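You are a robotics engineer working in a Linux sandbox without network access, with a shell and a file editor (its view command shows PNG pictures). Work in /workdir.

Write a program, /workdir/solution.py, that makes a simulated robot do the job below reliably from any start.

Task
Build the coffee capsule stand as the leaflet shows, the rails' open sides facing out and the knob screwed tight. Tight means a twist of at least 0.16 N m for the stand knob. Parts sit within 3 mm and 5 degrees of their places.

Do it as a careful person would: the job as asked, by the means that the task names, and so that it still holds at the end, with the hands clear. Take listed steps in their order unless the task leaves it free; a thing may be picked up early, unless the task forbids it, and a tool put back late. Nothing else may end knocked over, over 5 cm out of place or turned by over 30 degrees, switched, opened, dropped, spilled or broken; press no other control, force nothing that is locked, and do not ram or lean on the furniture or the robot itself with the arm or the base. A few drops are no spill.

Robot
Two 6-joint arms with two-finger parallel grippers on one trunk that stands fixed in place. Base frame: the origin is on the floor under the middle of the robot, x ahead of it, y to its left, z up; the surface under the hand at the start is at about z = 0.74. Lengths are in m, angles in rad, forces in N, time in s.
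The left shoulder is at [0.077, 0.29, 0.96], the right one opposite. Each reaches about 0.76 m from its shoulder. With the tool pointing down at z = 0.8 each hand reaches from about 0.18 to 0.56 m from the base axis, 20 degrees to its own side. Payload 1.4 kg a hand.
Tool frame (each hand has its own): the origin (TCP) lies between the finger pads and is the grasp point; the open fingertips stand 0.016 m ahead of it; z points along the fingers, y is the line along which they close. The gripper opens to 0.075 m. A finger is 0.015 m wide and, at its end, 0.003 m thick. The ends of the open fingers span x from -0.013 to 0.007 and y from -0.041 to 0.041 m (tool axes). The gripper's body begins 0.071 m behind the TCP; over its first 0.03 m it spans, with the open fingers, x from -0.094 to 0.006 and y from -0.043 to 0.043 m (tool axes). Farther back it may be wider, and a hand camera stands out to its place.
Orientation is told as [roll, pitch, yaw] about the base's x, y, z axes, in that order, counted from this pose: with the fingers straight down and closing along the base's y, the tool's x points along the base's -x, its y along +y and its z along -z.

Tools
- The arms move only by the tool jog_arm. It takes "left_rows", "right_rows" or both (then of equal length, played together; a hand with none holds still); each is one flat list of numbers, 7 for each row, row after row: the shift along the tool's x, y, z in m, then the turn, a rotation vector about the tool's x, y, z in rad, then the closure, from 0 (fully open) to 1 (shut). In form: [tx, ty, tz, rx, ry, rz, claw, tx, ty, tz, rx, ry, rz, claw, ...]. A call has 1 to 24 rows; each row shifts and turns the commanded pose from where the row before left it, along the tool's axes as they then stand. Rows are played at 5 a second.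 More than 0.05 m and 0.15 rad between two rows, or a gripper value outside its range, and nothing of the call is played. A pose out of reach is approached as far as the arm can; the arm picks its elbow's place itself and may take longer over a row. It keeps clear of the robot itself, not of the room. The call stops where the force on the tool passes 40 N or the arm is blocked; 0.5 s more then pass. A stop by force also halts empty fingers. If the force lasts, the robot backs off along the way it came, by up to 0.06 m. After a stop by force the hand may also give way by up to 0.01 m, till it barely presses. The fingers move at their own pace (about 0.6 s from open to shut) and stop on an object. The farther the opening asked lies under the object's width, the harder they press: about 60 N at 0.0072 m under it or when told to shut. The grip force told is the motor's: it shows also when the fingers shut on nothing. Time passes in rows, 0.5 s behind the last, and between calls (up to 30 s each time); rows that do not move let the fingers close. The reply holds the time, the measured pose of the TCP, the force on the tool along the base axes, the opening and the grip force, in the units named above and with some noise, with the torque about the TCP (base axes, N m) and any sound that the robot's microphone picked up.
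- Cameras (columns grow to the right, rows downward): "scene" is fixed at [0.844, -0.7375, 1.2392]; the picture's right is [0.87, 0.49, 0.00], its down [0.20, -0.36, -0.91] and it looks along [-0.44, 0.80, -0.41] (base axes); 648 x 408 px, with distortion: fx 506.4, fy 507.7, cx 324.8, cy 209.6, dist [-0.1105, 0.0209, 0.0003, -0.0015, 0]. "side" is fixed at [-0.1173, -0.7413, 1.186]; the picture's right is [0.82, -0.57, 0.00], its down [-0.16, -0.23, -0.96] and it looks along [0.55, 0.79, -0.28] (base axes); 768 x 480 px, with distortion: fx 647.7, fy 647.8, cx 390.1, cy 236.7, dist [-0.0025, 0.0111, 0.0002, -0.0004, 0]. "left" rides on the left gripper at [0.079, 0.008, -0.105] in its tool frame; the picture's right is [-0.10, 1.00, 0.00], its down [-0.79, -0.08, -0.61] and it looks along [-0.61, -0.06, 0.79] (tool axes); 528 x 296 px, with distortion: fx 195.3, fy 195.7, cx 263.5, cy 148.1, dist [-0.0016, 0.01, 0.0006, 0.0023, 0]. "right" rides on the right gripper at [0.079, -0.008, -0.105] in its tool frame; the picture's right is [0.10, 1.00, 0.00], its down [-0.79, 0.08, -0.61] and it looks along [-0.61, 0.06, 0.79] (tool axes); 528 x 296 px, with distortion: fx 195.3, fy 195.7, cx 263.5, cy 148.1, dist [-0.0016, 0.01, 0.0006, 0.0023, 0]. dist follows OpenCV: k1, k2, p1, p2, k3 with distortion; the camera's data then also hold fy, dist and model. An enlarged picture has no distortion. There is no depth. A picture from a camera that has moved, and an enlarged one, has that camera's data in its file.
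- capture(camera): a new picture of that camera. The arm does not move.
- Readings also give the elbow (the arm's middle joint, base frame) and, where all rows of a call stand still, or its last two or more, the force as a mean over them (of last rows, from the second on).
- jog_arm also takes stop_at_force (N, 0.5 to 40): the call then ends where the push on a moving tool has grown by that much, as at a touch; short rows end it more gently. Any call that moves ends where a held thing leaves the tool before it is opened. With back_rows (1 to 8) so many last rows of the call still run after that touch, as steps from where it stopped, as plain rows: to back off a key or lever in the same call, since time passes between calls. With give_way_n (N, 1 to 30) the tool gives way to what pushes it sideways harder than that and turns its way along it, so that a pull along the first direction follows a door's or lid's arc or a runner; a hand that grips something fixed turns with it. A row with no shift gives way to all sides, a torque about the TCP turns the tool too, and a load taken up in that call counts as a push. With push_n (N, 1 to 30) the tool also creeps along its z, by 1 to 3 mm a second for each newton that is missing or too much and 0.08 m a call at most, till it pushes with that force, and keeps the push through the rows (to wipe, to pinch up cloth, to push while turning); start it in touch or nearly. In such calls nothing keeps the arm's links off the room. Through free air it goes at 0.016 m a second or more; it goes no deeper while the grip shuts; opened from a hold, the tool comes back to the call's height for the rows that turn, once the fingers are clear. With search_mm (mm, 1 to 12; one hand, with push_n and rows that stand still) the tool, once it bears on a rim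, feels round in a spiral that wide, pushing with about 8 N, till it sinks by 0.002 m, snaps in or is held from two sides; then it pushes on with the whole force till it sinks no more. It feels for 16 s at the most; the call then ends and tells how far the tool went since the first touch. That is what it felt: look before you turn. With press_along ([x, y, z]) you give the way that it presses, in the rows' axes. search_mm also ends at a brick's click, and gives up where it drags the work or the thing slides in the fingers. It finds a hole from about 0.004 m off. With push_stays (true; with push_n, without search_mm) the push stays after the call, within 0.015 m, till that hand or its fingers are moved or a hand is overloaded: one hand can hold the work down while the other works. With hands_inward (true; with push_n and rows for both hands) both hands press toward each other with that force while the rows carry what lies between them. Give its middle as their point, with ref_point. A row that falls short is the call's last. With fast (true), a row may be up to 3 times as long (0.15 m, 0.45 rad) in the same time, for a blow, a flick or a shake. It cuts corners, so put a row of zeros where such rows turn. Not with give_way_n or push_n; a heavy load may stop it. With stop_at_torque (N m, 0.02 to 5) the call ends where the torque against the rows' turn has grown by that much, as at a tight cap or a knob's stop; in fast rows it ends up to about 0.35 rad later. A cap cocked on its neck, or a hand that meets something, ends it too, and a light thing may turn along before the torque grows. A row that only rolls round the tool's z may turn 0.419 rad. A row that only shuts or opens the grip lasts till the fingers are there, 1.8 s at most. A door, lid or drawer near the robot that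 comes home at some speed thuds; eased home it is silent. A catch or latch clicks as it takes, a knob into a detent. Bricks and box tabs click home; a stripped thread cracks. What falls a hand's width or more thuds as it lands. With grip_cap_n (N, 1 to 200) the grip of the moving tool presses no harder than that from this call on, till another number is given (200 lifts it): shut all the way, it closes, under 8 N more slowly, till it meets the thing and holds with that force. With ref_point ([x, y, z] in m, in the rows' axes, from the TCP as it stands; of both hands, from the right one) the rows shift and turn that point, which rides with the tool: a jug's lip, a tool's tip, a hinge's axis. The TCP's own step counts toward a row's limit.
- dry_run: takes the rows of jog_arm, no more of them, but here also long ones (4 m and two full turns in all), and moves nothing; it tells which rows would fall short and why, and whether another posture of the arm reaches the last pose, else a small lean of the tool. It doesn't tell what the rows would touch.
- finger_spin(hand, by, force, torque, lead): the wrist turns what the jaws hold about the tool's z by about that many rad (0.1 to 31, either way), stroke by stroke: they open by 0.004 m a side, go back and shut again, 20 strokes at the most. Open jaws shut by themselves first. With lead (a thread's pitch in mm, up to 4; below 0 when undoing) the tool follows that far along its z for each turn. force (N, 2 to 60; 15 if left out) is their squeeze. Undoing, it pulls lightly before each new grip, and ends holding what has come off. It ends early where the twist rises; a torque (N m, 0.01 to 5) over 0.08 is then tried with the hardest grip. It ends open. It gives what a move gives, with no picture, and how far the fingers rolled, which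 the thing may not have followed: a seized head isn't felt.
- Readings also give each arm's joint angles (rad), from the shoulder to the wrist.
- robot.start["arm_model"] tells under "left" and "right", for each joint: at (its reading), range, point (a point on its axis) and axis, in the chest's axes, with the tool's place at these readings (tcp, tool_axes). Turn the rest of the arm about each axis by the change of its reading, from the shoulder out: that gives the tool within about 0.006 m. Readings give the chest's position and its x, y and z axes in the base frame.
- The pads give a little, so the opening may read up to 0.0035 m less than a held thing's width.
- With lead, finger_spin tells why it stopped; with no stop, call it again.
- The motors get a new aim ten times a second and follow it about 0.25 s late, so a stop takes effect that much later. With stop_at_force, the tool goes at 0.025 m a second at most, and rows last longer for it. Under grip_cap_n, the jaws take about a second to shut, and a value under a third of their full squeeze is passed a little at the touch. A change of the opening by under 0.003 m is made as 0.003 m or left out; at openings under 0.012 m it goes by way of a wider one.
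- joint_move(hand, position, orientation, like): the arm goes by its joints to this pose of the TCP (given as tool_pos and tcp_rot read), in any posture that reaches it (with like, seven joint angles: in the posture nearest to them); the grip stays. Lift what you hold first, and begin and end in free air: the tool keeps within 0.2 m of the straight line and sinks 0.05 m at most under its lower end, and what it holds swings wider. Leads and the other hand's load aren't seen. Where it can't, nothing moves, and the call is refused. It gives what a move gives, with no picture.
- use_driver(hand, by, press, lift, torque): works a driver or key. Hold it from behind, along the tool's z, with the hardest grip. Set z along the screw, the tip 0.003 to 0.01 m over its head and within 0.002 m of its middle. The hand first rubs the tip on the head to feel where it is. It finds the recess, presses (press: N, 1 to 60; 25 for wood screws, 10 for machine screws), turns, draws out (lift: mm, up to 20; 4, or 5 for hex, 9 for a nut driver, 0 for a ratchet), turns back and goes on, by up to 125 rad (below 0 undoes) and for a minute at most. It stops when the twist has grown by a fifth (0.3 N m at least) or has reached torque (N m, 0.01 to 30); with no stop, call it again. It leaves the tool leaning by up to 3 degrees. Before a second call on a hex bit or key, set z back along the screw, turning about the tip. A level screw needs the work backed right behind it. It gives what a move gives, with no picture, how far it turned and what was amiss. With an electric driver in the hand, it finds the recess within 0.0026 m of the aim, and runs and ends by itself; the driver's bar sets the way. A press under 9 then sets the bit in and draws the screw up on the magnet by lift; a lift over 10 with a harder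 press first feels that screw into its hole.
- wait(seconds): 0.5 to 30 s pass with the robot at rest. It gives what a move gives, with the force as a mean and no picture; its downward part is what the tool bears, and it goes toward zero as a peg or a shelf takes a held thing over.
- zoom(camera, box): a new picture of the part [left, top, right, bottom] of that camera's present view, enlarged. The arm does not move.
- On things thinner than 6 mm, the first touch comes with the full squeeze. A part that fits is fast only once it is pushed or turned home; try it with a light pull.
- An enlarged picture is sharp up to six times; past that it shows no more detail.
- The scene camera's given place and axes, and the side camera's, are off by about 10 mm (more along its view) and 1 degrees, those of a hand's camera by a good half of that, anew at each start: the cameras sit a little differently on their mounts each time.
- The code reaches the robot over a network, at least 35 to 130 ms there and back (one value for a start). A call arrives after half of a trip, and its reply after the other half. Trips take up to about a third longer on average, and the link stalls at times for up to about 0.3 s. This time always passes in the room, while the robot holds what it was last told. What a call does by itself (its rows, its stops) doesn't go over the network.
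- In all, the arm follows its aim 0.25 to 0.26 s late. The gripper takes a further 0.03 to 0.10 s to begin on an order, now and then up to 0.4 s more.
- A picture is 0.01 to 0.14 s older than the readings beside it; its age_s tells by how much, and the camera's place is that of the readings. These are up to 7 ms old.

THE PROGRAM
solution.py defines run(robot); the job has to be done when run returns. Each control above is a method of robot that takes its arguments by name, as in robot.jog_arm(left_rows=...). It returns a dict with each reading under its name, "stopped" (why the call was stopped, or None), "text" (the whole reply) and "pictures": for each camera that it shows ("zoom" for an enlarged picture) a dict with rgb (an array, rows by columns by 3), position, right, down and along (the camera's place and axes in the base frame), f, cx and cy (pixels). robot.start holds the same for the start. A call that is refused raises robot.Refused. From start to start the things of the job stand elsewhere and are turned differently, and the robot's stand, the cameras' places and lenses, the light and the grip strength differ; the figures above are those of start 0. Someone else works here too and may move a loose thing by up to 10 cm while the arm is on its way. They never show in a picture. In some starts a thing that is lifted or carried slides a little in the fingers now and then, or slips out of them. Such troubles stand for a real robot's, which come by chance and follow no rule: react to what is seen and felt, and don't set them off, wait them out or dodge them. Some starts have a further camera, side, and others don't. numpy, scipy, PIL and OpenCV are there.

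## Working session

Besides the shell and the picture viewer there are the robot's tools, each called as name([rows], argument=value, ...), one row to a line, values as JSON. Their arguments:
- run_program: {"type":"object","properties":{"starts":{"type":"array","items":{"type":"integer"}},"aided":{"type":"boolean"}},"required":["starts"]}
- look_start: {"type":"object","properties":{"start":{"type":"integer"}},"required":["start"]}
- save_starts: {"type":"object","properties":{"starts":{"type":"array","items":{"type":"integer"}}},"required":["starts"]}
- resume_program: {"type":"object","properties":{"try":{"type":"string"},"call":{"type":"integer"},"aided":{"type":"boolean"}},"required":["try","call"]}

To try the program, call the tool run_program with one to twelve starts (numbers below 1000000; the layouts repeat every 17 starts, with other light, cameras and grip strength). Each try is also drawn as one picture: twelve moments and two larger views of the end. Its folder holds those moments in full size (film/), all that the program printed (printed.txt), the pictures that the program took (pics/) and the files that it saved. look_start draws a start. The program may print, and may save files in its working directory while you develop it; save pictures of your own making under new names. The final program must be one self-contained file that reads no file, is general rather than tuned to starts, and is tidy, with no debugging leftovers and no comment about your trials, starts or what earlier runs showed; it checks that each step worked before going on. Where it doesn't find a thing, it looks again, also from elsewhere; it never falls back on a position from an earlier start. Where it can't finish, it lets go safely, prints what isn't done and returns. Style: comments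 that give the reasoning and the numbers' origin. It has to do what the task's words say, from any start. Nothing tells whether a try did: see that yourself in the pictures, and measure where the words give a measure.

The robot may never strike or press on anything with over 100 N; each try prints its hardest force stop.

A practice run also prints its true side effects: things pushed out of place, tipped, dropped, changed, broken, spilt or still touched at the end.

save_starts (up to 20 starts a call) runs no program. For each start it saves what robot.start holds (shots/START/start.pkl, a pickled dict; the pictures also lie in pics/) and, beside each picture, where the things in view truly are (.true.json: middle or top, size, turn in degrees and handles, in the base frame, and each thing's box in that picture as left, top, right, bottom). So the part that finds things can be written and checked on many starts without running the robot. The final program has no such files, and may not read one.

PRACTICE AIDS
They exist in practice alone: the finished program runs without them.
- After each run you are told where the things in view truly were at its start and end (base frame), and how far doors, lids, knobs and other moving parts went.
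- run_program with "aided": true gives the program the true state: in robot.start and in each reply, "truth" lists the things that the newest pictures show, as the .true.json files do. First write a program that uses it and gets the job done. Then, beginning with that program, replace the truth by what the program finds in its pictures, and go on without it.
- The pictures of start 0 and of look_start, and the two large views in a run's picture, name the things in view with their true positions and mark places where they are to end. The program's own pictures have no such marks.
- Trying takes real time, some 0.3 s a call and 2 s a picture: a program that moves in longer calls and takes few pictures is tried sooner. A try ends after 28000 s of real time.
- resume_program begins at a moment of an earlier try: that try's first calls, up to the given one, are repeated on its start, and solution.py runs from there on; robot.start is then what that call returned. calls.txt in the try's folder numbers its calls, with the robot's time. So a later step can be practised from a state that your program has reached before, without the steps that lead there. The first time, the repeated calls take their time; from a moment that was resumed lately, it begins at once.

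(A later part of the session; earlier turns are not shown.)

run_program(starts=[3,7,12], aided=true)

```text
start 3: the program ran to its end; ended at 100 s after 94 calls; force stops 0; side effects: none; picture: runs/005_start3/film.png
truly, at the start (base frame, m): thrust bearing middle [0.293, 0.039, 0.756], turned 18.0 degrees; black stand disc middle [0.312, 0.236, 0.764], turned -122.0 degrees; capsule rail middle [0.478, -0.17, 0.821], turned -90.0 degrees; capsule rail middle [0.478, -0.27, 0.821], turned -90.0 degrees; capsule rail middle [0.378, -0.17, 0.821], turned -90.0 degrees; capsule rail middle [0.378, -0.27, 0.821], turned -90.0 degrees; cream stand disc middle [0.579, 0.186, 0.764], turned -132.0 degrees; stand knob middle [0.368, -0.019, 0.763], turned 144.0 degrees; capsule stand foot middle [0.46, 0.0, 0.845], turned -90.0 degrees; green work board middle [0.43, 0.0, 0.752], turned -90.0 degrees
truly, at the end (base frame, m): thrust bearing middle [0.293, 0.039, 0.756], turned 18.0 degrees; black stand disc middle [0.312, 0.236, 0.764], turned -122.0 degrees; capsule rail middle [0.478, -0.17, 0.821], turned -90.0 degrees; capsule rail middle [0.478, -0.27, 0.821], turned -90.0 degrees; capsule rail middle [0.378, -0.17, 0.821], turned -90.0 degrees; capsule rail middle [0.378, -0.27, 0.821], turned -90.0 degrees; cream stand disc middle [0.579, 0.186, 0.764], turned -132.0 degrees; stand knob middle [0.368, -0.019, 0.763], turned 144.0 degrees; capsule stand foot middle [0.46, 0.0, 0.845], turned -90.0 degrees; green work board middle [0.43, 0.0, 0.752], turned -90.0 degrees
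truly, parts that move: letter box door of flat 8 turns from 0 (shut) to 88 (open) degrees: 0 at the start, 0 to 0 on the way, 0 at the end; letter flap of flat 8 turns from 0 (shut) to 80 (open) degrees: -0 at the start, -0 to -0 on the way, -0 at the end; letter box lock of flat 8 turns from 0 (shut) to 90 (open) degrees: 0 at the start, 0 to 0 on the way, 0 at the end; letter box door of flat 6 turns from 0 (shut) to 88 (open) degrees: 0 at the start, 0 to 0 on the way, 0 at the end; letter box lock of flat 6 turns from 0 (shut) to 90 (open) degrees: 0 at the start, 0 to 0 on the way, 0 at the end; letter flap of flat 6 turns from 0 (shut) to 80 (open) degrees: -0 at the start, -0 to -0 on the way, -0 at the end; letter box lock of flat 7 turns from 0 (shut) to 90 (open) degrees: 0 at the start, 0 to 0 on the way, 0 at the end; letter box lock of flat 5 turns from 0 (shut) to 90 (open) degrees: 0 at the start, 0 to 0 on the way, 0 at the end
short left [0.33 0.   1.  ] [-0.00297292 -0.11176413  0.01411488] time_s: 13.5
left_tool_pos: [0.3269, 0.1118, 1.0138]
left_tcp_rot: [-0.003, 0.007, 0.002]
left_ft_force: [-2.4, 1.5, -0.8]
left_torque: [-0.04, 0.05, -0.03]
left_grip_width: 0.0751
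left_finger_force: 0.1
left_joint angles: [0.541, 0.375, 0.0, 1.244, 1.525, 1.564, 0.543]
left_elbow: [0.1601, 0.2399, 
short right [ 0.33 -0.    1.  ] [-0.0012534   0.11264088  0.0144482 ] time_s: 55.0
left_tool_pos: [0.2692, 0.401, 0.9996]
left_tcp_rot: [0.01, 0.009, 0.005]
left_ft_force: [-1.3, -1.1, -0.7]
left_torque: [0.09, 0.03, 0.04]
left_grip_width: 0.0748
left_finger_force: 0.0
left_joint angles: [-0.372, 0.009, 0.0, 1.742, 1.396, 1.583, -0.367]
left_elbow: [0.0811, 0.308, 1.2

start 7: the program ran to its end; ended at 95 s after 94 calls; force stops 0; side effects: none; picture: runs/005_start7/film.png
truly, at the start (base frame, m): thrust bearing middle [0.407, 0.13, 0.756], turned 89.0 degrees; black stand disc middle [0.309, 0.325, 0.764], turned -145.0 degrees; capsule rail middle [0.478, -0.17, 0.821], turned -90.0 degrees; capsule rail middle [0.478, -0.27, 0.821], turned -90.0 degrees; capsule rail middle [0.378, -0.17, 0.821], turned -90.0 degrees; capsule rail middle [0.378, -0.27, 0.821], turned -90.0 degrees; cream stand disc middle [0.536, 0.292, 0.764], turned -160.0 degrees; stand knob middle [0.34, -0.033, 0.763], turned 112.0 degrees; capsule stand foot middle [0.46, 0.0, 0.845], turned -90.0 degrees; green work board middle [0.43, 0.0, 0.752], turned -90.0 degrees
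truly, at the end (base frame, m): thrust bearing middle [0.407, 0.13, 0.756], turned 89.0 degrees; black stand disc middle [0.309, 0.325, 0.764], turned -145.0 degrees; capsule rail middle [0.478, -0.17, 0.821], turned -90.0 degrees; capsule rail middle [0.478, -0.27, 0.821], turned -90.0 degrees; capsule rail middle [0.378, -0.17, 0.821], turned -90.0 degrees; capsule rail middle [0.378, -0.27, 0.821], turned -90.0 degrees; cream stand disc middle [0.536, 0.292, 0.764], turned -160.0 degrees; stand knob middle [0.34, -0.033, 0.763], turned 112.0 degrees; capsule stand foot middle [0.46, 0.0, 0.845], turned -90.0 degrees; green work board middle [0.43, 0.0, 0.752], turned -90.0 degrees
truly, parts that move: letter box door of flat 7 turns from 0 (shut) to 88 (open) degrees: 0 at the start, 0 to 0 on the way, 0 at the end; letter box door of flat 8 turns from 0 (shut) to 88 (open) degrees: 0 at the start, 0 to 0 on the way, 0 at the end; letter box lock of flat 8 turns from 0 (shut) to 90 (open) degrees: 0 at the start, 0 to 0 on the way, 0 at the end; letter flap of flat 8 turns from 0 (shut) to 80 (open) degrees: -0 at the start, -0 to -0 on the way, -0 at the end; letter box door of flat 6 turns from 0 (shut) to 88 (open) degrees: 0 at the start, 0 to 0 on the way, 0 at the end; letter flap of flat 7 turns from 0 (shut) to 80 (open) degrees: -0 at the start, -0 to -0 on the way, -0 at the end; letter box lock of flat 7 turns from 0 (shut) to 90 (open) degrees: 0 at the start, 0 to 0 on the way, 0 at the end; letter box lock of flat 5 turns from 0 (shut) to 90 (open) degrees: 0 at the start, 0 to 0 on the way, 0 at the end
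short left [0.33 0.   1.  ] [ 0.000874  -0.1128633  0.0159164] time_s: 13.6
left_tool_pos: [0.3311, 0.113, 1.0149]
left_tcp_rot: [-0.009, 0.0, -0.002]
left_ft_force: [1.3, 0.0, 0.8]
left_torque: [0.0, -0.01, -0.07]
left_grip_width: 0.075
left_finger_force: 0.1
left_joint angles: [0.532, 0.382, 0.0, 1.229, 1.527, 1.564, 0.531]
left_elbow: [0.1622, 0.24, 1.2048]

short right [ 0.33 -0.    1.  ] [-0.00124945  0.11096769  0.01599096] time_s: 52.9
left_tool_pos: [0.2702, 0.3994, 0.9992]
left_tcp_rot: [0.007, 0.009, 0.002]
left_ft_force: [-0.1, -0.6, 0.1]
left_torque: [0.06, 0.04, 0.08]
left_grip_width: 0.075
left_finger_force: 0.0
left_joint angles: [-0.367, 0.01, 0.0, 1.742, 1.396, 1.58, -0.367]
left_elbow: [0.081, 0.308, 1.2241

start 12: the program ran to its end; ended at 95 s after 94 calls; force stops 0; side effects: none; picture: runs/005_start12/film.png
truly, at the start (base frame, m): thrust bearing middle [0.381, 0.146, 0.756], turned 109.0 degrees; black stand disc middle [0.339, 0.338, 0.764], turned -28.0 degrees; capsule rail middle [0.478, -0.17, 0.821], turned -90.0 degrees; capsule rail middle [0.478, -0.27, 0.821], turned -90.0 degrees; capsule rail middle [0.378, -0.17, 0.821], turned -90.0 degrees; capsule rail middle [0.378, -0.27, 0.821], turned -90.0 degrees; cream stand disc middle [0.555, 0.231, 0.764], turned -18.0 degrees; stand knob middle [0.318, -0.05, 0.763], turned -132.0 degrees; capsule stand foot middle [0.46, 0.0, 0.845], turned -90.0 degrees; green work board middle [0.43, 0.0, 0.752], turned -90.0 degrees
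truly, at the end (base frame, m): thrust bearing middle [0.381, 0.146, 0.756], turned 109.0 degrees; black stand disc middle [0.339, 0.338, 0.764], turned -28.0 degrees; capsule rail middle [0.478, -0.17, 0.821], turned -90.0 degrees; capsule rail middle [0.478, -0.27, 0.821], turned -90.0 degrees; capsule rail middle [0.378, -0.17, 0.821], turned -90.0 degrees; capsule rail middle [0.378, -0.27, 0.821], turned -90.0 degrees; cream stand disc middle [0.555, 0.231, 0.764], turned -18.0 degrees; stand knob middle [0.318, -0.05, 0.763], turned -132.0 degrees; capsule stand foot middle [0.46, 0.0, 0.845], turned -90.0 degrees; green work board middle [0.43, 0.0, 0.752], turned -90.0 degrees
truly, parts that move: letter box door of flat 8 turns from 0 (shut) to 88 (open) degrees: 0 at the start, 0 to 0 on the way, 0 at the end; letter box door of flat 6 turns from 0 (shut) to 88 (open) degrees: 0 at the start, 0 to 0 on the way, 0 at the end; letter box lock of flat 7 turns from 0 (shut) to 90 (open) degrees: 0 at the start, 0 to 0 on the way, 0 at the end; letter box door of flat 7 turns from 0 (shut) to 88 (open) degrees: 0 at the start, 0 to 0 on the way, 0 at the end; letter flap of flat 7 turns from 0 (shut) to 80 (open) degrees: -0 at the start, -0 to -0 on the way, -0 at the end; letter box door of flat 5 turns from 0 (shut) to 88 (open) degrees: 0 at the start, 0 to 0 on the way, 0 at the end; letter flap of flat 8 turns from 0 (shut) to 80 (open) degrees: -0 at the start, -0 to -0 on the way, -0 at the end; letter box lock of flat 8 turns from 0 (shut) to 90 (open) degrees: 0 at the start, 0 to 0 on the way, 0 at the end
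short left [0.33 0.   1.  ] [-0.00317947 -0.11145257  0.01589423] time_s: 12.5
left_tool_pos: [0.3272, 0.1116, 1.0149]
left_tcp_rot: [-0.009, 0.003, -0.003]
left_ft_force: [-7.3, 4.4, -4.9]
left_torque: [0.0, -0.09, -0.09]
left_grip_width: 0.075
left_finger_force: 0.1
left_joint angles: [0.541, 0.374, 0.0, 1.241, 1.525, 1.562, 0.538]
left_elbow: [0.1603, 0.24, 1.2
short right [ 0.33 -0.    1.  ] [-0.00157468  0.10446104  0.01413759] time_s: 52.1
left_tool_pos: [0.2694, 0.3997, 0.9997]
left_tcp_rot: [0.009, 0.009, 0.004]
left_ft_force: [-1.1, -1.8, -1.0]
left_torque: [0.05, 0.05, 0.03]
left_grip_width: 0.0747
left_finger_force: 0.1
left_joint angles: [-0.368, 0.007, 0.0, 1.744, 1.396, 1.581, -0.365]
left_elbow: [0.0799, 0.308, 1
```

```bash
cd /workdir; cat > dev/show.py <<'E'
import numpy as np, cv2
def sheet(ims,out,n=4,scale=1.0):
    ims=[cv2.resize(i,None,fx=scale,fy=scale,interpolation=cv2.INTER_AREA if scale<1 else cv2.INTER_CUBIC) if scale!=1 else i for i in ims]
    h=max(i.shape[0] for i in ims);w=max(i.shape[1] for i in ims)
    M=np.zeros((h*((len(ims)+n-1)//n),w*min(n,len(ims)),3),np.uint8)
    for j,i in enumerate(ims): M[(j//n)*h:(j//n)*h+i.shape[0],(j%n)*w:(j%n)*w+i.shape[1]]=i
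    cv2.imwrite('/workdir/v/'+out+'.png',M[...,::-1])
E
python3 -c "
import sys;sys.path.insert(0,'dev')
from show import *;import pickle
L=pickle.load(open('runs/005_start12/log.pkl','rb'))['log']
sheet([L[i]['p']['rgb'] for i in [0,3,4,5,6,7,8,9,15,17,19,21,23,28,44,45]],'a')
"
```

```text
(no output)
```

View /workdir/v/a.png

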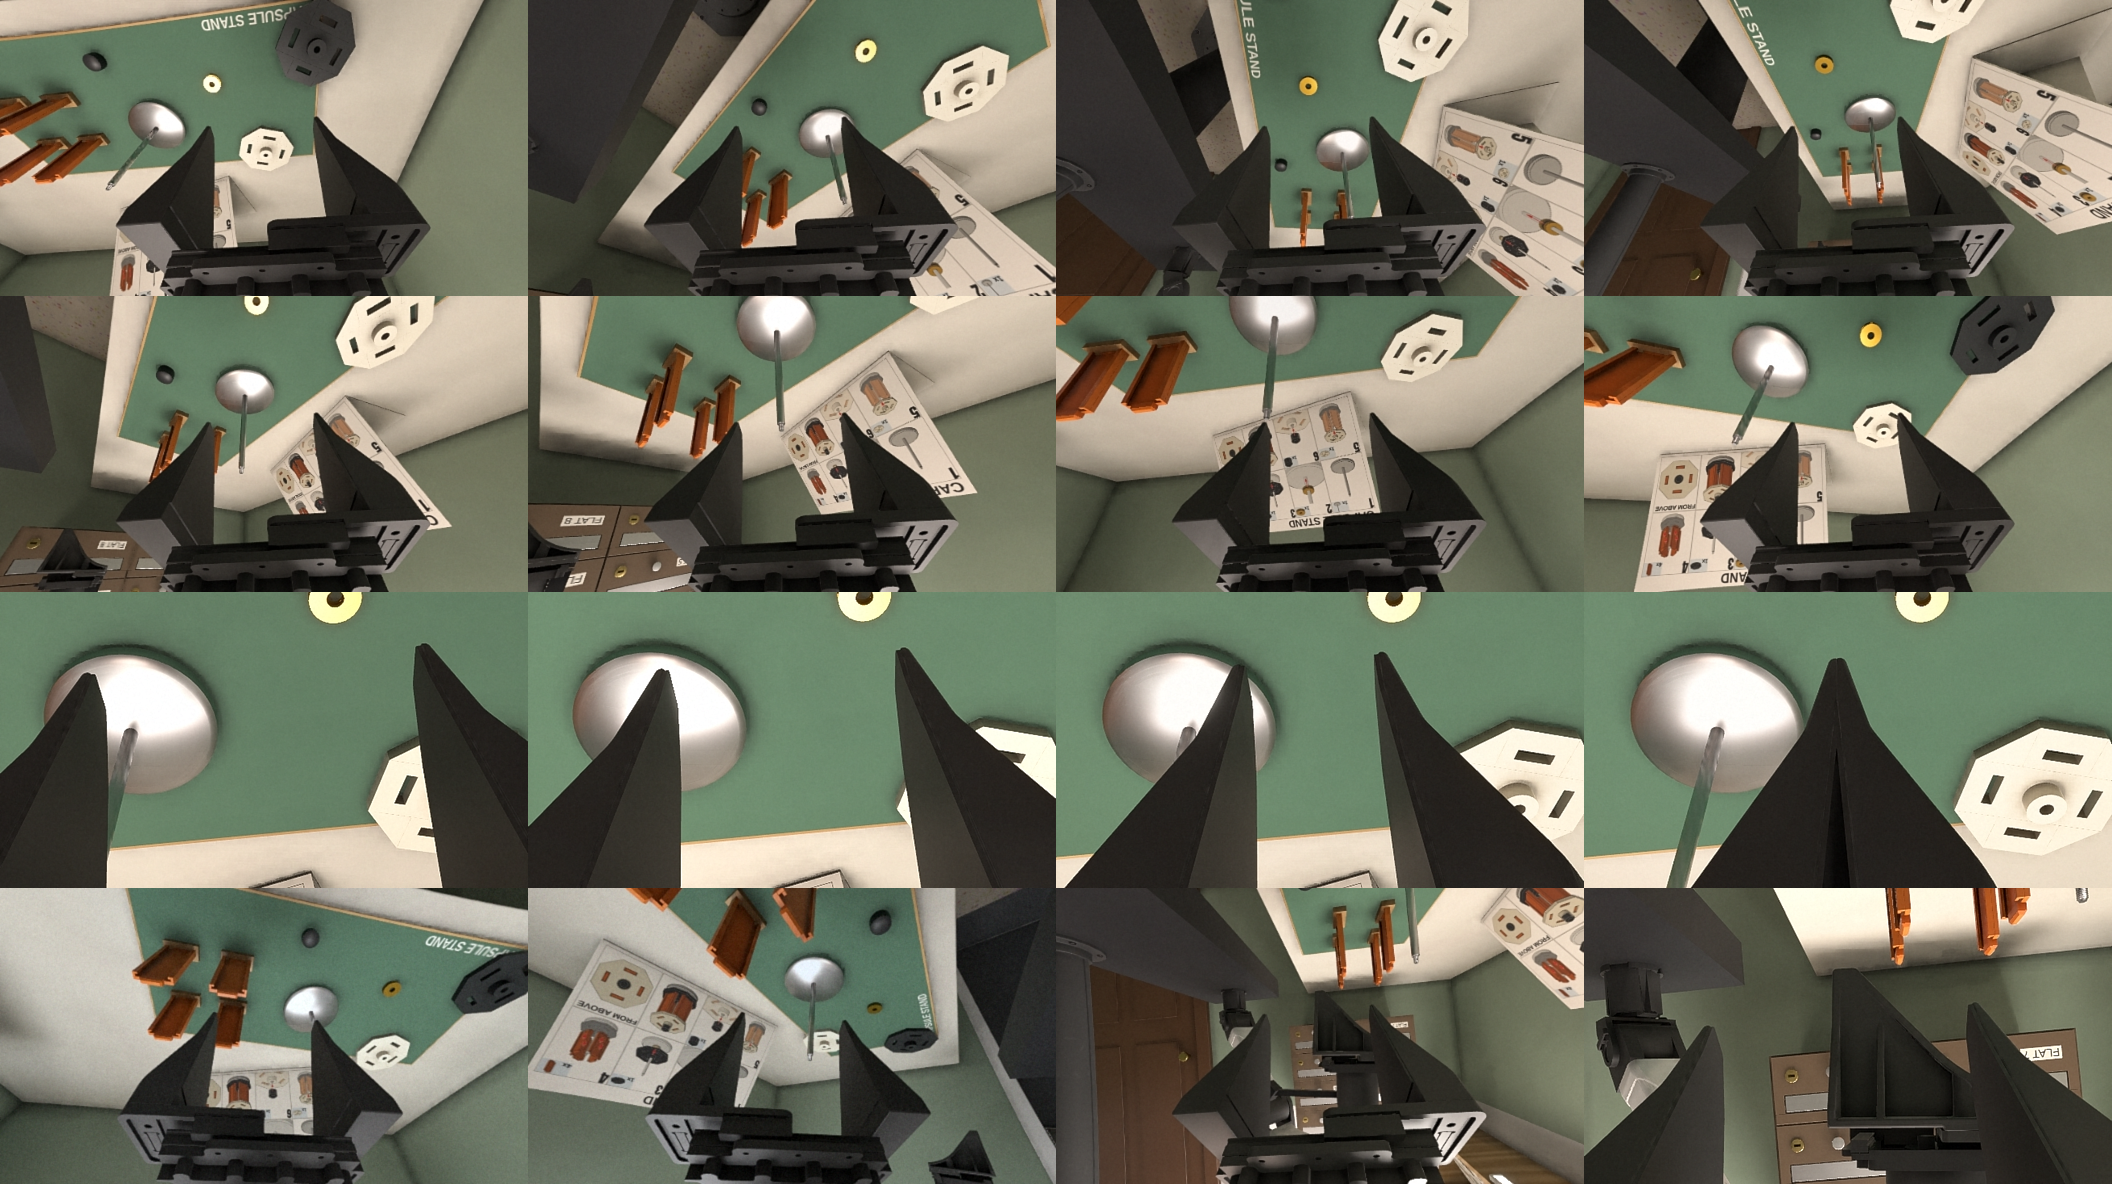

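```bash
cd /workdir/dev; cat > a_geom.py <<'E'
import itertools

import cv2
import numpy as np
from scipy.optimize import least_squares
from scipy.spatial import ConvexHull
from scipy.spatial.transform import Rotation

MM = 0.001
DEG = np.pi / 180
UP = np.array([0.0, 0.0, 1.0])


# ---------------------------------------------------------------------------
# Rigid motions
# ---------------------------------------------------------------------------

def rot(vector):
    return cv2.Rodrigues(np.asarray(vector, float))[0]


def rotvec(R):
    return Rotation.from_matrix(R).as_rotvec()


def frame(place=(0, 0, 0), R=np.eye(3)):
    T = np.eye(4)
    T[:3, :3], T[:3, 3] = R, place
    return T


def upright(place, yaw=0.0):
    return frame(place, rot([0, 0, yaw]))


def inv(T):
    return frame(-T[:3, :3].T @ T[:3, 3], T[:3, :3].T)


def apply(T, points):
    return np.asarray(points, float) @ T[:3, :3].T + T[:3, 3]


def nudged(T, step):
    """T shifted by step[:3] and turned about its own origin by step[3:], in outer axes."""
    return frame(T[:3, 3] + step[:3], rot(step[3:]) @ T[:3, :3])


def offset(A, B):
    """The step that nudges A to B."""
    return np.r_[B[:3, 3] - A[:3, 3], rotvec(B[:3, :3] @ A[:3, :3].T)]


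def raised(T, height):
    return frame(height * UP) @ T


def norm(v):
    return np.linalg.norm(v, axis=-1)


def unit(v):
    return v / np.maximum(norm(v), 1e-12)[..., None]


def wrap(angle, period=2 * np.pi):
    return (angle + period / 2) % period - period / 2


def bearing_of(v):
    return np.arctan2(v[1], v[0])


def level(angle):
    return np.array([np.cos(angle), np.sin(angle), 0.0])


def tilt_of(T):
    return np.arccos(np.clip(T[2, 2], -1, 1))
E
cat > b_shapes.py <<'E'


# ---------------------------------------------------------------------------
# Shapes: what the parts look like, in mm, measured in enlarged pictures
# ---------------------------------------------------------------------------

class Shape:
    """Edges that show in a picture, and convex solids that hide what is behind them."""

    def __init__(self, spacing=0.7):
        self.spacing = spacing * MM
        self.points, self.tangents = np.zeros((0, 3)), np.zeros((0, 3))
        self.labels = np.zeros(0, int)
        self.barrels, self.solids = [], []

    def _edge(self, points, tangents):
        self.labels = np.r_[self.labels, np.full(len(points), self.labels.max(initial=-1) + 1)]
        self.points = np.vstack([self.points, points])
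        self.tangents = np.vstack([self.tangents, np.broadcast_to(tangents, points.shape)])

    def line(self, *corners):
        for a, b in itertools.pairwise(np.array(corners, float) * MM):
            n = max(2, int(norm(b - a) / self.spacing))
            self._edge(a + np.outer((np.arange(n) + 1) / (n + 1), b - a), unit(b - a))

    def loop(self, outline, z):
        self.line(*[(x, y, z) for x, y in [*outline, outline[0]]])

    def circle(self, radius, z):
        a = np.linspace(0, 2 * np.pi, int(2 * np.pi * radius * MM / self.spacing), endpoint=False)
        self._edge(np.c_[radius * np.cos(a), radius * np.sin(a), z + 0 * a] * MM,
                   np.c_[-np.sin(a), np.cos(a), 0 * a])

    def barrel(self, radius, z0, z1):
        """A round flank: its outline depends on where it is seen from."""
        self.barrels.append((radius * MM, np.arange((z0 + 0.5) * MM, z1 * MM, self.spacing)))

    def solid(self, corners):
        corners = np.array(corners, float) * MM
        planes = np.unique(ConvexHull(corners).equations.round(7), axis=0)
        self.solids.append((planes, corners))

    def block(self, outline, z0, z1):
        self.solid([(x, y, z) for x, y in outline for z in (z0, z1)])

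    def prism(self, outline, z0, z1):
        self.block(outline, z0, z1)
        self.loop(outline, z0)
        self.loop(outline, z1)
        for x, y in outline:
            self.line((x, y, z0), (x, y, z1))

    def edges_from(self, eye):
        points, tangents, labels = [self.points], [self.tangents], [self.labels]
        for (radius, z), side in itertools.product(self.barrels, (-1, 1)):
            if norm(eye[:2]) > 1.2 * radius:
                a = bearing_of(eye) + side * np.arccos(radius / norm(eye[:2]))
                points.append(radius * level(a) + np.outer(z, UP))
                tangents.append(np.tile(UP, (len(z), 1)))
                labels.append(np.full(len(z), 500 + len(labels)))
        return np.vstack(points), np.vstack(tangents), np.concatenate(labels)

    def hides(self, eye, points, skin):
        """Which sight lines pass through a solid that is grown by skin."""
        hidden = np.zeros(len(points), bool)
        rays = points - eye
        aims = unit(rays)
        for planes, corners in self.solids:
            middle = corners.mean(0)
            near = norm(np.cross(aims, middle - eye)) < norm(corners - middle).max() + abs(skin)
            near &= ~hidden
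            if near.any():
                height = planes[:, :3] @ eye + planes[:, 3] - skin
                rate = rays[near] @ planes[:, :3].T + 1e-13
                t = -height / rate
                enters = np.where(rate < 0, t, 0).max(1)
                leaves = np.where(rate > 0, t, 1).min(1)
                hidden[near] = np.maximum(enters, 0) < np.minimum(leaves, 1)
        return hidden

    def distance(self, points):
        """A lower bound of the distance to the solids; below 0 inside."""
        return np.min([(points @ p[:, :3].T + p[:, 3]).max(-1) for p, _ in self.solids], axis=0)


def oblong(x0, x1, y0, y1):
    return [(x0, y0), (x1, y0), (x1, y1), (x0, y1)]


def polygon(radius, sides=20):
    a = (np.arange(sides) + 0.5) * 2 * np.pi / sides
    return list(zip(radius * np.cos(a), radius * np.sin(a)))


MAT = (-186, 126, -346, 346)        # the green mat's edges, from the rod


def mat_shape():
    s = Shape(3)
    s.loop(oblong(*MAT), 0)
    return s


def foot_shape():
    s = Shape(1)
    s.circle(60, 12)
    s.block(polygon(60, 32), 0, 12)
    s.barrel(5, 15, 175)
    s.block(polygon(5, 12), 12, 176)
    s.barrel(2.9, 177, 185)
    return s


def holder_shape():
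    s = Shape(1)
    s.prism(oblong(-12, 12, -34, 34), 0, 12)
    return s


def rail_shape():
    """Origin: midway between the tabs. The open side faces -x."""
    s = Shape()
    half = 57.5
    section = [(4, -26), (4, 26), (-8, 26), (-8, 20), (-5, 20), (-5, 23), (0, 23),
               (0, -23), (-5, -23), (-5, -20), (-8, -20), (-8, -26)]
    s.block(oblong(0, 4, -26, 26), -half, half)
    for side in (-1, 1):
        s.block(oblong(-8, 4, 23 * side, 26 * side), -half, half)
        s.block(oblong(-8, -5, 20 * side, 26 * side), -half, half)
        for x, y in ((4, 26), (-8, 26), (-8, 20)):
            s.line((x, y * side, -half), (x, y * side, half))
        s.loop(section, half * side)
        wide, narrow = oblong(-4, 4, -15, 15), oblong(-1.5, 1.5, -12.5, 12.5)
        s.prism(wide, half * side, 64.5 * side)
        s.loop(narrow, 67.5 * side)
        s.solid([(*c, 64.5 * side) for c in wide] + [(*c, 67.5 * side) for c in narrow])
    return s


def disc_shape():
    """Origin: the middle of the underside. The slots lie across +-x and +-y."""
    s = Shape()
    s.prism(polygon(62 / np.cos(np.pi / 8), 8), 0, 10)
    for k in range(4):
        turn = rot([0, 0, k * np.pi / 2])[:2, :2]
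        s.loop([turn @ c for c in oblong(35.5, 44.5, -15.5, 15.5)], 10)
    for radius, z in ((15, 10), (15, 25), (5.5, 25)):
        s.circle(radius, z)
    s.barrel(15, 10, 25)
    s.block(polygon(15), 9, 25)
    return s


def ring_shape():
    s = Shape(0.5)
    for radius, z in ((16, 0), (16, 9), (5.5, 9)):
        s.circle(radius, z)
    s.block(polygon(16), 0, 9)
    return s


def knob_shape():
    s = Shape(0.5)
    s.circle(14, 0)
    s.circle(14, 17)
    s.barrel(14, 0, 17)
    s.block(polygon(14), 0, 17)
    return s
E
cat > c_vision.py <<'E'


# ---------------------------------------------------------------------------
# Seeing: poses are found by laying the shapes' edges on the pictures' edges
# ---------------------------------------------------------------------------

class Body:
    """A shape at a pose, which may ride on another body."""

    def __init__(self, name, shape, local=None, parent=None, skin=-0.1 * MM):
        self.name, self.shape, self.local, self.parent, self.skin = name, shape, local, parent, skin

    @property
    def pose(self):
        return self.local if self.parent is None else self.parent.pose @ self.local

    @property
    def place(self):
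        return self.pose[:3, 3]

    def put(self, pose, parent=None):
        self.parent = parent
        self.local = pose if parent is None else inv(parent.pose) @ pose

    def rides_on(self, other):
        return self is other or (self.parent is not None and self.parent.rides_on(other))


class View:
    """An undistorted picture, and the camera (a Body) that took it."""

    def __init__(self, picture, camera):
        self.camera, self.rgb = camera, picture["rgb"]
        self.f, self.centre = picture["f"], np.array([picture["cx"], picture["cy"]])
        self.size = np.array(self.rgb.shape[1::-1])
        # The root evens out the contrast of edges on dark and on bright parts.
        self.tones = cv2.GaussianBlur(16 * np.sqrt(self.rgb.astype(np.float32) + 6), (0, 0), 0.7)

    def project(self, points):
        c = apply(inv(self.camera.pose), points)
        return self.centre + self.f * c[..., :2] / np.maximum(c[..., 2:], 1e-4)

    def inside(self, pixels, margin=2):
        return ((pixels >= margin) & (pixels <= self.size - 1 - margin)).all(-1)

    def rays(self, pixels):
        """Directions in the camera's axes."""
        xy = (np.asarray(pixels, float) - self.centre) / self.f
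        return np.concatenate([xy, np.ones_like(xy[..., :1])], axis=-1)

    def hidden(self, points, bodies):
        hidden = np.zeros(len(points), bool)
        for body in bodies:
            back, rest = inv(body.pose), ~hidden
            hidden[rest] = body.shape.hides(apply(back, self.camera.place),
                                            apply(back, points[rest]), body.skin)
        return hidden


def sample(image, pixels):
    flat = pixels.reshape(-1, 2).astype(np.float32)
    grid = np.resize(flat, (len(flat) // 1024 + 1, 1024, 2))    # remap limits each side's length
    values = cv2.remap(image, grid, None, cv2.INTER_LINEAR, borderMode=cv2.BORDER_REPLICATE)
    return values.reshape(-1, *image.shape[2:])[:len(flat)].reshape(pixels.shape[:-1] + image.shape[2:])


class Trace:
    """The edges of one body that one view should show, thinned to a point every few pixels."""

    def __init__(self, view, body, scene, every=4):
        self.view, self.body = view, body
        points, tangents, labels = body.shape.edges_from(apply(inv(body.pose), view.camera.place))
        world = apply(body.pose, points)
        pixels = view.project(world)
        keep = np.flatnonzero(view.inside(pixels, 4))
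        cells = (pixels[keep] // every).astype(int) @ [1, 1000] + labels[keep] * 1000000
        keep = keep[np.sort(np.unique(cells, return_index=True)[1])]
        keep = keep[~view.hidden(world[keep], scene)]
        self.points, self.tangents, self.labels = points[keep], tangents[keep], labels[keep]

    def project(self):
        T = self.body.pose
        self.world = apply(T, self.points)
        self.pixels = self.view.project(self.world)
        self.along = unit(self.view.project(apply(T, self.points + 1e-4 * self.tangents)) - self.pixels)
        self.across = self.along[:, ::-1] * [1, -1]

    def match(self, reach):
        """For each point, the most likely picture edge within reach (px) across it."""
        self.project()
        step = max(0.5, reach / 16)
        s = np.arange(-int(reach / step) - 3, int(reach / step) + 4) * step
        line = self.pixels[:, None] + s[:, None] * self.across[:, None]
        profile = sum(sample(self.view.tones, line + k * self.along[:, None]) for k in (-1.5, 0, 1.5)) / 3
        slope = norm(profile[:, 2:] - profile[:, :-2]) / (2 * step)
        before, here, after, s = slope[:, :-2], slope[:, 1:-1], slope[:, 2:], s[2:-2]
        peak = (here >= before) & (here > after) & (here > 2.5)
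        merit = peak * here / (here + 10) * np.exp(-(s / reach) ** 2)
        at = np.arange(len(merit)), merit.argmax(1)
        bend = np.minimum(before[at] - 2 * here[at] + after[at], -1e-6)
        self.miss = s[at[1]] + step * np.clip(0.5 * (before[at] - after[at]) / bend, -0.5, 0.5)
        self.found = self.pixels + self.miss[:, None] * self.across
        self.weight = peak[at] * here[at] ** 2 / (here[at] ** 2 + 36)

    def gradient(self):
        """How many pixels each point moves across its edge for a metre along each base axis."""
        camera = self.view.camera.pose
        c = apply(inv(camera), self.world)
        g = np.c_[self.across, -(self.across * c[:, :2]).sum(1) / c[:, 2]] * self.view.f / c[:, 2:]
        return g @ camera[:3, :3].T

    def hits(self):
        return (np.abs(self.miss) < 1.3) & (self.weight > 0.2)


def fit(views, bodies, scene, free, reaches=(8, 5, 3, 2)):
    """Moves the free bodies till the edges of `bodies` lie on those in the views.

    free maps a body to (expected pose, spread): six standard deviations of a step from that
    pose, in its parent's axes. Returns the traces, which tell how well the edges were met.
    """
    order = list(free)
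    stiffness = np.concatenate([np.asarray(free[b][1], float) ** -2 for b in order])
    for k, reach in enumerate(reaches):
        if k % 2 == 0:
            traces = [Trace(v, b, scene) for v in views for b in bodies]
            traces = [t for t in traces if len(t.points) > 2]
        for t in traces:
            t.match(reach)
        for _ in range(3):
            H = np.diag(stiffness)
            pull = stiffness * np.concatenate([offset(b.local, free[b][0]) for b in order])
            for t in traces:
                t.project()
                t.miss = ((t.found - t.pixels) * t.across).sum(1)
                g, J = t.gradient(), np.zeros((len(t.miss), len(pull)))
                for i, b in enumerate(order):
                    sign = t.body.rides_on(b) - t.view.camera.rides_on(b)
                    if sign:
                        axes = sign * (np.eye(3) if b.parent is None else b.parent.pose[:3, :3])
                        J[:, 6 * i:6 * i + 6] = np.c_[g @ axes, np.cross(t.world - b.place, g) @ axes]
                w = t.weight / (1 + (t.miss / (0.45 * reach)) ** 2) ** 2
                H += J.T @ (w[:, None] * J)
                pull += J.T @ (w * t.miss)
            for b, step in zip(order, np.linalg.solve(H, pull).reshape(-1, 6)):
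                b.local = nudged(b.local, step)
    spread = np.linalg.inv(H)
    for i, b in enumerate(order):
        b.doubt = spread[6 * i:6 * i + 6, 6 * i:6 * i + 6]
    return traces


def share_met(traces, body=None):
    hits = [t.hits() for t in traces if body is None or t.body is body]
    return float(np.concatenate(hits).mean()) if hits else 0.0
E
cat >> show.py <<'E'
def draw(view,traces,scale=2,gain=1):
    im=cv2.resize(view.rgb,None,fx=scale,fy=scale,interpolation=cv2.INTER_CUBIC)
    if gain!=1: im=(255*(im/255.)**(1/gain)).astype(np.uint8)
    for t in traces:
        if t.view is view:
            if not hasattr(t,'miss'): t.match(2)
            for p,h in zip(t.pixels,t.hits()):
                x,y=np.round((p+.5)*scale-.5).astype(int)
                if 0<=x<im.shape[1] and 0<=y<im.shape[0]: im[y:y+1+(scale>1),x:x+1+(scale>1)]=(0,255,255) if h else (255,0,255)
    return im
E
cat > t1.py <<'E'
for f in ['a_geom','b_shapes','c_vision','show']: exec(open(f'/workdir/dev/{f}.py').read())
import pickle,sys,time
np.set_printoptions(precision=2,suppress=True,linewidth=200)
DOWN=np.diag([-1.,1,-1])
def read(r,h): return frame(r[h+'_tool_pos'],Rotation.from_euler('xyz',r[h+'_tcp_rot']).as_matrix()@DOWN)
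def campose(p):
    R=np.array([p['right'],p['down'],p['along']]).T; u,_,vt=np.linalg.svd(R); return frame(p['position'],u@vt)
def undist(p):
    if 'dist' not in p: return p
    K=np.array([[p['f'],0,p['cx']],[0,p['fy'],p['cy']],[0,0,1]]);K2=K.copy();K2[1,1]=p['f']
    return dict(p,rgb=cv2.undistort(p['rgb'],K,np.array(p['dist']),None,K2))
def hand_shape(w):
    s=Shape()
    for g in(-1,1):
        y=w/2
        s.solid([(x,g*(y+t),z) for x0,x1,th,z in [(-5,6,3,16),(-20,7,7,-3),(-80,7,28,-62)] for x in(x0,x1) for t in(0,th)])
    s.block(oblong(-94,8,-66,66),-110,-58)
    return s
def world(truth):
    T={}
    for t in truth: T.setdefault(t['name'],[]).append(t)
    F=T['capsule stand foot'][0]['centre']
    board=Body('mat',mat_shape(),frame([F[0],F[1],.752]))
    B=[board,Body('foot',foot_shape(),frame(),board)]
    for x in(.02,-.08):
        for y in(-.17,-.27):
            B+=[Body('holder',holder_shape(),frame([x,y,0]),board),Body('rail',rail_shape(),frame([x,y,.0695]),board)]
    loose=[]
    for n,sh in [('black stand disc',disc_shape),('cream stand disc',disc_shape),('thrust bearing',ring_shape),('stand knob',knob_shape)]:
        t=T[n][0]; loose.append(Body(n,sh(),upright([*t['centre'][:2],.752],t['yaw']*DEG)))
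    return B,loose
def rim(view,hand):
    L=np.log(cv2.GaussianBlur(view.rgb.astype(np.float32),(0,0),1)+4)
    ch=np.dstack([L[...,1]-L[...,0],L[...,1]-L[...,2],.12*L[...,1]])
    g=np.array([(x,y,.752) for x in np.linspace(.33,.53,12) for y in np.linspace(-.15,.2,20)])
    px=view.project(g); ok=view.inside(px)&~view.hidden(g,[hand]); c=sample(ch,px[ok]); c=c[c[:,0]>np.percentile(c[:,0],50)]; c=np.median(c,0)
    m=(norm(ch-c)<.11).astype(np.uint8); m=cv2.morphologyEx(m,cv2.MORPH_OPEN,np.ones((3,3)))
    n,lab,st,_=cv2.connectedComponentsWithStats(m); m=np.isin(lab,[i for i in range(1,n) if st[i,4]>400]).astype(np.uint8)
    bright=cv2.dilate(L[...,0],np.ones((7,7)))>c[2]/.12-c[0]+.5
    e=(m>cv2.erode(m,np.ones((3,3))))&bright
    return np.argwhere(e)[::2,::-1].astype(float)
if __name__=='__main__':
  out=[];ims=[]
  for run in sys.argv[1:]:
    D=pickle.load(open(f'/workdir/runs/{run}/log.pkl','rb'))
    B,loose=world(D['start']['truth']); board=B[0]
    for e in D['log']:
        if e['tag']!='cal': continue
        h=e['h']; T=read(e['r'],h); hand=Body('hand',hand_shape(75),T.copy(),skin=.006)
        cam=Body('cam',None,inv(T)@campose(e['p']),hand); v=View(undist(e['p']),cam)
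        rays=v.rays(rim(v,hand))
        def res(x,sc):
            C=nudged(T,x)@cam.local; d=rays@C[:3,:3].T; P=C[:3,3]+d*((.752-C[2,3])/np.minimum(d[:,2],-.05))[:,None]-board.place
            r=np.max([MAT[0]*MM-P[:,0],P[:,0]-MAT[1]*MM,MAT[2]*MM-P[:,1],P[:,1]-MAT[3]*MM],0)+.002
            r=r/sc; return np.r_[r/np.sqrt(1+r*r),x[:3]/.01,x[3:]/.1]
        x=np.zeros(6)
        for sc in(.04,.015,.005): x=least_squares(res,x,args=(sc,),x_scale=[.01]*3+[.05]*3).x
        hand.local=nudged(T,x); t0=time.time()
        tr=fit([v],B+loose[:2],B[1:]+loose+[hand],{hand:(T,[.02]*3+[.1]*3)},(6,4,3,2,2,1.5))
        d=offset(T,hand.local); R=T[:3,:3]
        print(run[-3:],h[0],np.array(e['r'][h+'_joint angles'])[[0,1,3,4,5,6]],'w',d[:3]/MM,d[3:]/DEG,'tool',R.T@d[:3]/MM,R.T@d[3:]/DEG,'%.2f sd%.1f'%(share_met(tr),np.sqrt(np.trace(hand.doubt[:3,:3]))/MM))
        out.append(dict(run=run,h=h,q=e['r'][h+'_joint angles'],T=T,true=hand.local,cov=hand.doubt,met=share_met(tr),model=D['start']['arm_model'][h]))
        ims.append(draw(v,tr))
  sheet([ims[i] for i in(1,6,7,14,19,21)],'a',2); pickle.dump(out,open('/workdir/dev/cal.pkl','wb'))
E
python3 t1.py 005_start12
```

```text
t12 l [0.15 0.18 1.46 1.48 1.57 0.15] w [1.9  2.77 3.21] [-0.34  0.27 -0.95] tool [-1.96  2.75 -3.18] [0.36 0.28 0.94] 0.88 sd0.9
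t12 l [0.5  0.34 1.26 1.52 1.56 0.49] w [3.01 4.72 2.6 ] [ 0.2   0.55 -0.99] tool [-3.    4.7  -2.64] [-0.19  0.56  0.99] 0.83 sd0.7
t12 l [0.54 0.37 1.24 1.52 1.56 0.54] w [3.28 4.84 2.5 ] [ 0.32  0.62 -0.96] tool [-3.26  4.83 -2.56] [-0.32  0.63  0.95] 0.82 sd0.7
t12 l [0.79 0.49 1.13 1.52 1.57 0.1 ] w [5.22 2.83 2.21] [ 0.66  0.62 -0.96] tool [-2.23  5.49 -2.25] [-0.13  0.9   0.96] 0.95 sd1.7
t12 l [ 0.4   0.42  1.24  1.48  1.58 -1.  ] w [ 14.8  -16.25  29.17] [ 2.77  4.74 -0.26] tool [-18.35  11.88 -29.26] [4.21 3.53 0.28] 0.78 sd2.5
t12 l [ 0.1   0.34  1.36  1.4   1.23 -1.46] w [ 2.71 -1.47  3.63] [-0.98  0.09 -0.96] tool [-2.61  2.72 -2.89] [ 0.41 -0.99  0.86] 0.96 sd1.1
t12 l [ 0.41  0.16  1.61  1.05  1.43 -0.36] w [2.48 4.34 1.67] [ 0.11  0.32 -1.16] tool [ 0.68  4.79 -2.1 ] [0.54 0.32 1.03] 0.95 sd1.0
t12 l [0.62 0.24 1.55 0.83 1.58 0.01] w [1.93 5.41 0.65] [ 1.08  0.46 -1.16] tool [ 1.02  5.53 -1.3 ] [0.05 0.99 1.32] 0.84 sd0.8
t12 l [0.65 0.46 1.22 1.1  1.83 0.6 ] w [0.76 5.84 1.22] [ 1.17  1.15 -1.2 ] tool [-1.23  5.83 -0.79] [-0.55  1.15  1.58] 0.84 sd0.5
t12 l [0.53 0.43 1.24 1.35 1.71 0.88] w [1.46 2.38 1.18] [ 1.06  1.2  -0.91] tool [-2.36  1.74 -0.77] [-1.22  0.76  1.15] 0.79 sd0.6
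t12 l [ 0.39 -0.12  1.87  1.14  1.54 -0.12] w [0.5  2.69 1.76] [ 0.23  0.18 -1.34] tool [ 0.42  2.58 -1.93] [0.22 0.27 1.32] 0.94 sd1.3
t12 l [ 0.4  -0.12  2.12  0.87  1.54 -0.12] w [1.09 2.94 2.16] [ 0.26  0.2  -1.15] tool [-0.06  3.09 -2.22] [0.19 0.3  1.15] 0.95 sd0.9
t12 l [ 0.4  -0.12  1.9   1.11  1.54 -0.12] w [0.72 3.02 1.95] [ 0.2   0.2  -1.24] tool [ 0.36  2.98 -2.1 ] [0.25 0.27 1.22] 0.96 sd1.3
t12 l [0.77 0.05 1.47 1.49 1.69 0.76] w [0.14 5.92 0.93] [ 0.9   0.5  -1.03] tool [-0.28  5.91 -0.95] [-0.71  0.52  1.17] 0.86 sd1.1
t12 r [0.15 0.18 1.46 1.49 1.57 0.15] w [-5.98 -0.98  8.25] [-1.63 -2.75  4.6 ] tool [ 5.95 -0.91 -8.28] [ 1.62 -2.72 -4.62] 0.81 sd0.7
t12 r [0.5  0.34 1.26 1.53 1.56 0.49] w [-6.63  3.1   6.73] [-0.71 -3.25  4.53] tool [ 6.6   3.18 -6.72] [ 0.7  -3.2  -4.56] 0.84 sd0.7
t12 r [0.55 0.39 1.22 1.53 1.56 0.55] w [-6.34  3.71  6.5 ] [-0.6  -3.24  4.57] tool [ 6.37  3.79 -6.43] [ 0.63 -3.19 -4.6 ] 0.83 sd0.6
t12 r [0.79 0.48 1.15 1.51 1.57 0.1 ] w [-10.79  -2.63   3.8 ] [-0.1  -4.7   4.89] tool [10.    4.85 -3.78] [ 3.08 -3.56 -4.88] 0.65 sd0.8
t12 r [ 0.4   0.43  1.23  1.49  1.57 -1.  ] w [2.5  8.75 7.15] [ 1.13 -3.16  6.08] tool [-9.   -0.97 -7.22] [ 2.97 -1.62 -6.06] 0.50 sd1.0
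t12 r [ 0.1   0.34  1.36  1.4   1.23 -1.46] w [ 4.09 -3.14  7.5 ] [-2.42 -3.79  4.69] tool [ 0.37 -4.13 -8.1 ] [ 1.99  2.38 -5.71] 0.77 sd0.5
t12 r [ 0.41  0.16  1.6   1.05  1.43 -0.36] w [-3.04 -2.03  8.39] [-2.12 -3.62  3.87] tool [ 0.44  0.86 -9.1 ] [ 2.46 -0.97 -5.06] 0.87 sd0.5
t12 r [0.62 0.22 1.57 0.82 1.58 0.01] w [-6.03 -0.12  7.48] [-2.06 -3.66  3.33] tool [ 0.59  3.33 -8.99] [ 1.62 -1.83 -4.77] 0.94 sd0.7
t12 r [0.65 0.46 1.22 1.1  1.84 0.6 ] w [-3.    4.51  1.82] [-1.33 -2.57  4.35] tool [ 1.92  4.5  -2.95] [-0.67 -2.59 -4.49] 0.72 sd0.6
t12 r [0.53 0.44 1.24 1.36 1.71 0.87] w [3.84 0.51 1.4 ] [-0.71 -1.56  4.5 ] tool [-3.63  1.77 -0.8 ] [-0.64 -1.75 -4.44] 0.53 sd0.6
t12 r [ 0.4  -0.13  1.89  1.12  1.54 -0.12] w [-5.23 -0.87  9.08] [-1.96 -3.39  4.27] tool [  2.43   1.84 -10.07] [ 2.15 -1.97 -5.  ] 0.83 sd0.6
t12 r [ 0.39 -0.11  2.11  0.88  1.53 -0.13] w [-4.56 -1.53  8.78] [-1.96 -3.44  4.28] tool [ 2.23  0.98 -9.71] [ 2.16 -1.99 -5.03] 0.86 sd0.4
t12 r [ 0.39 -0.11  1.9   1.1   1.53 -0.13] w [-4.69 -1.93  8.84] [-1.92 -3.33  4.12] tool [ 2.61  0.73 -9.83] [ 2.18 -1.89 -4.84] 0.83 sd0.5
t12 r [0.77 0.05 1.47 1.49 1.69 0.76] w [-9.67  5.53  7.28] [-0.51 -3.29  4.33] tool [ 8.24  5.63 -8.81] [-0.25 -3.24 -4.38] 0.84 sd0.9
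```

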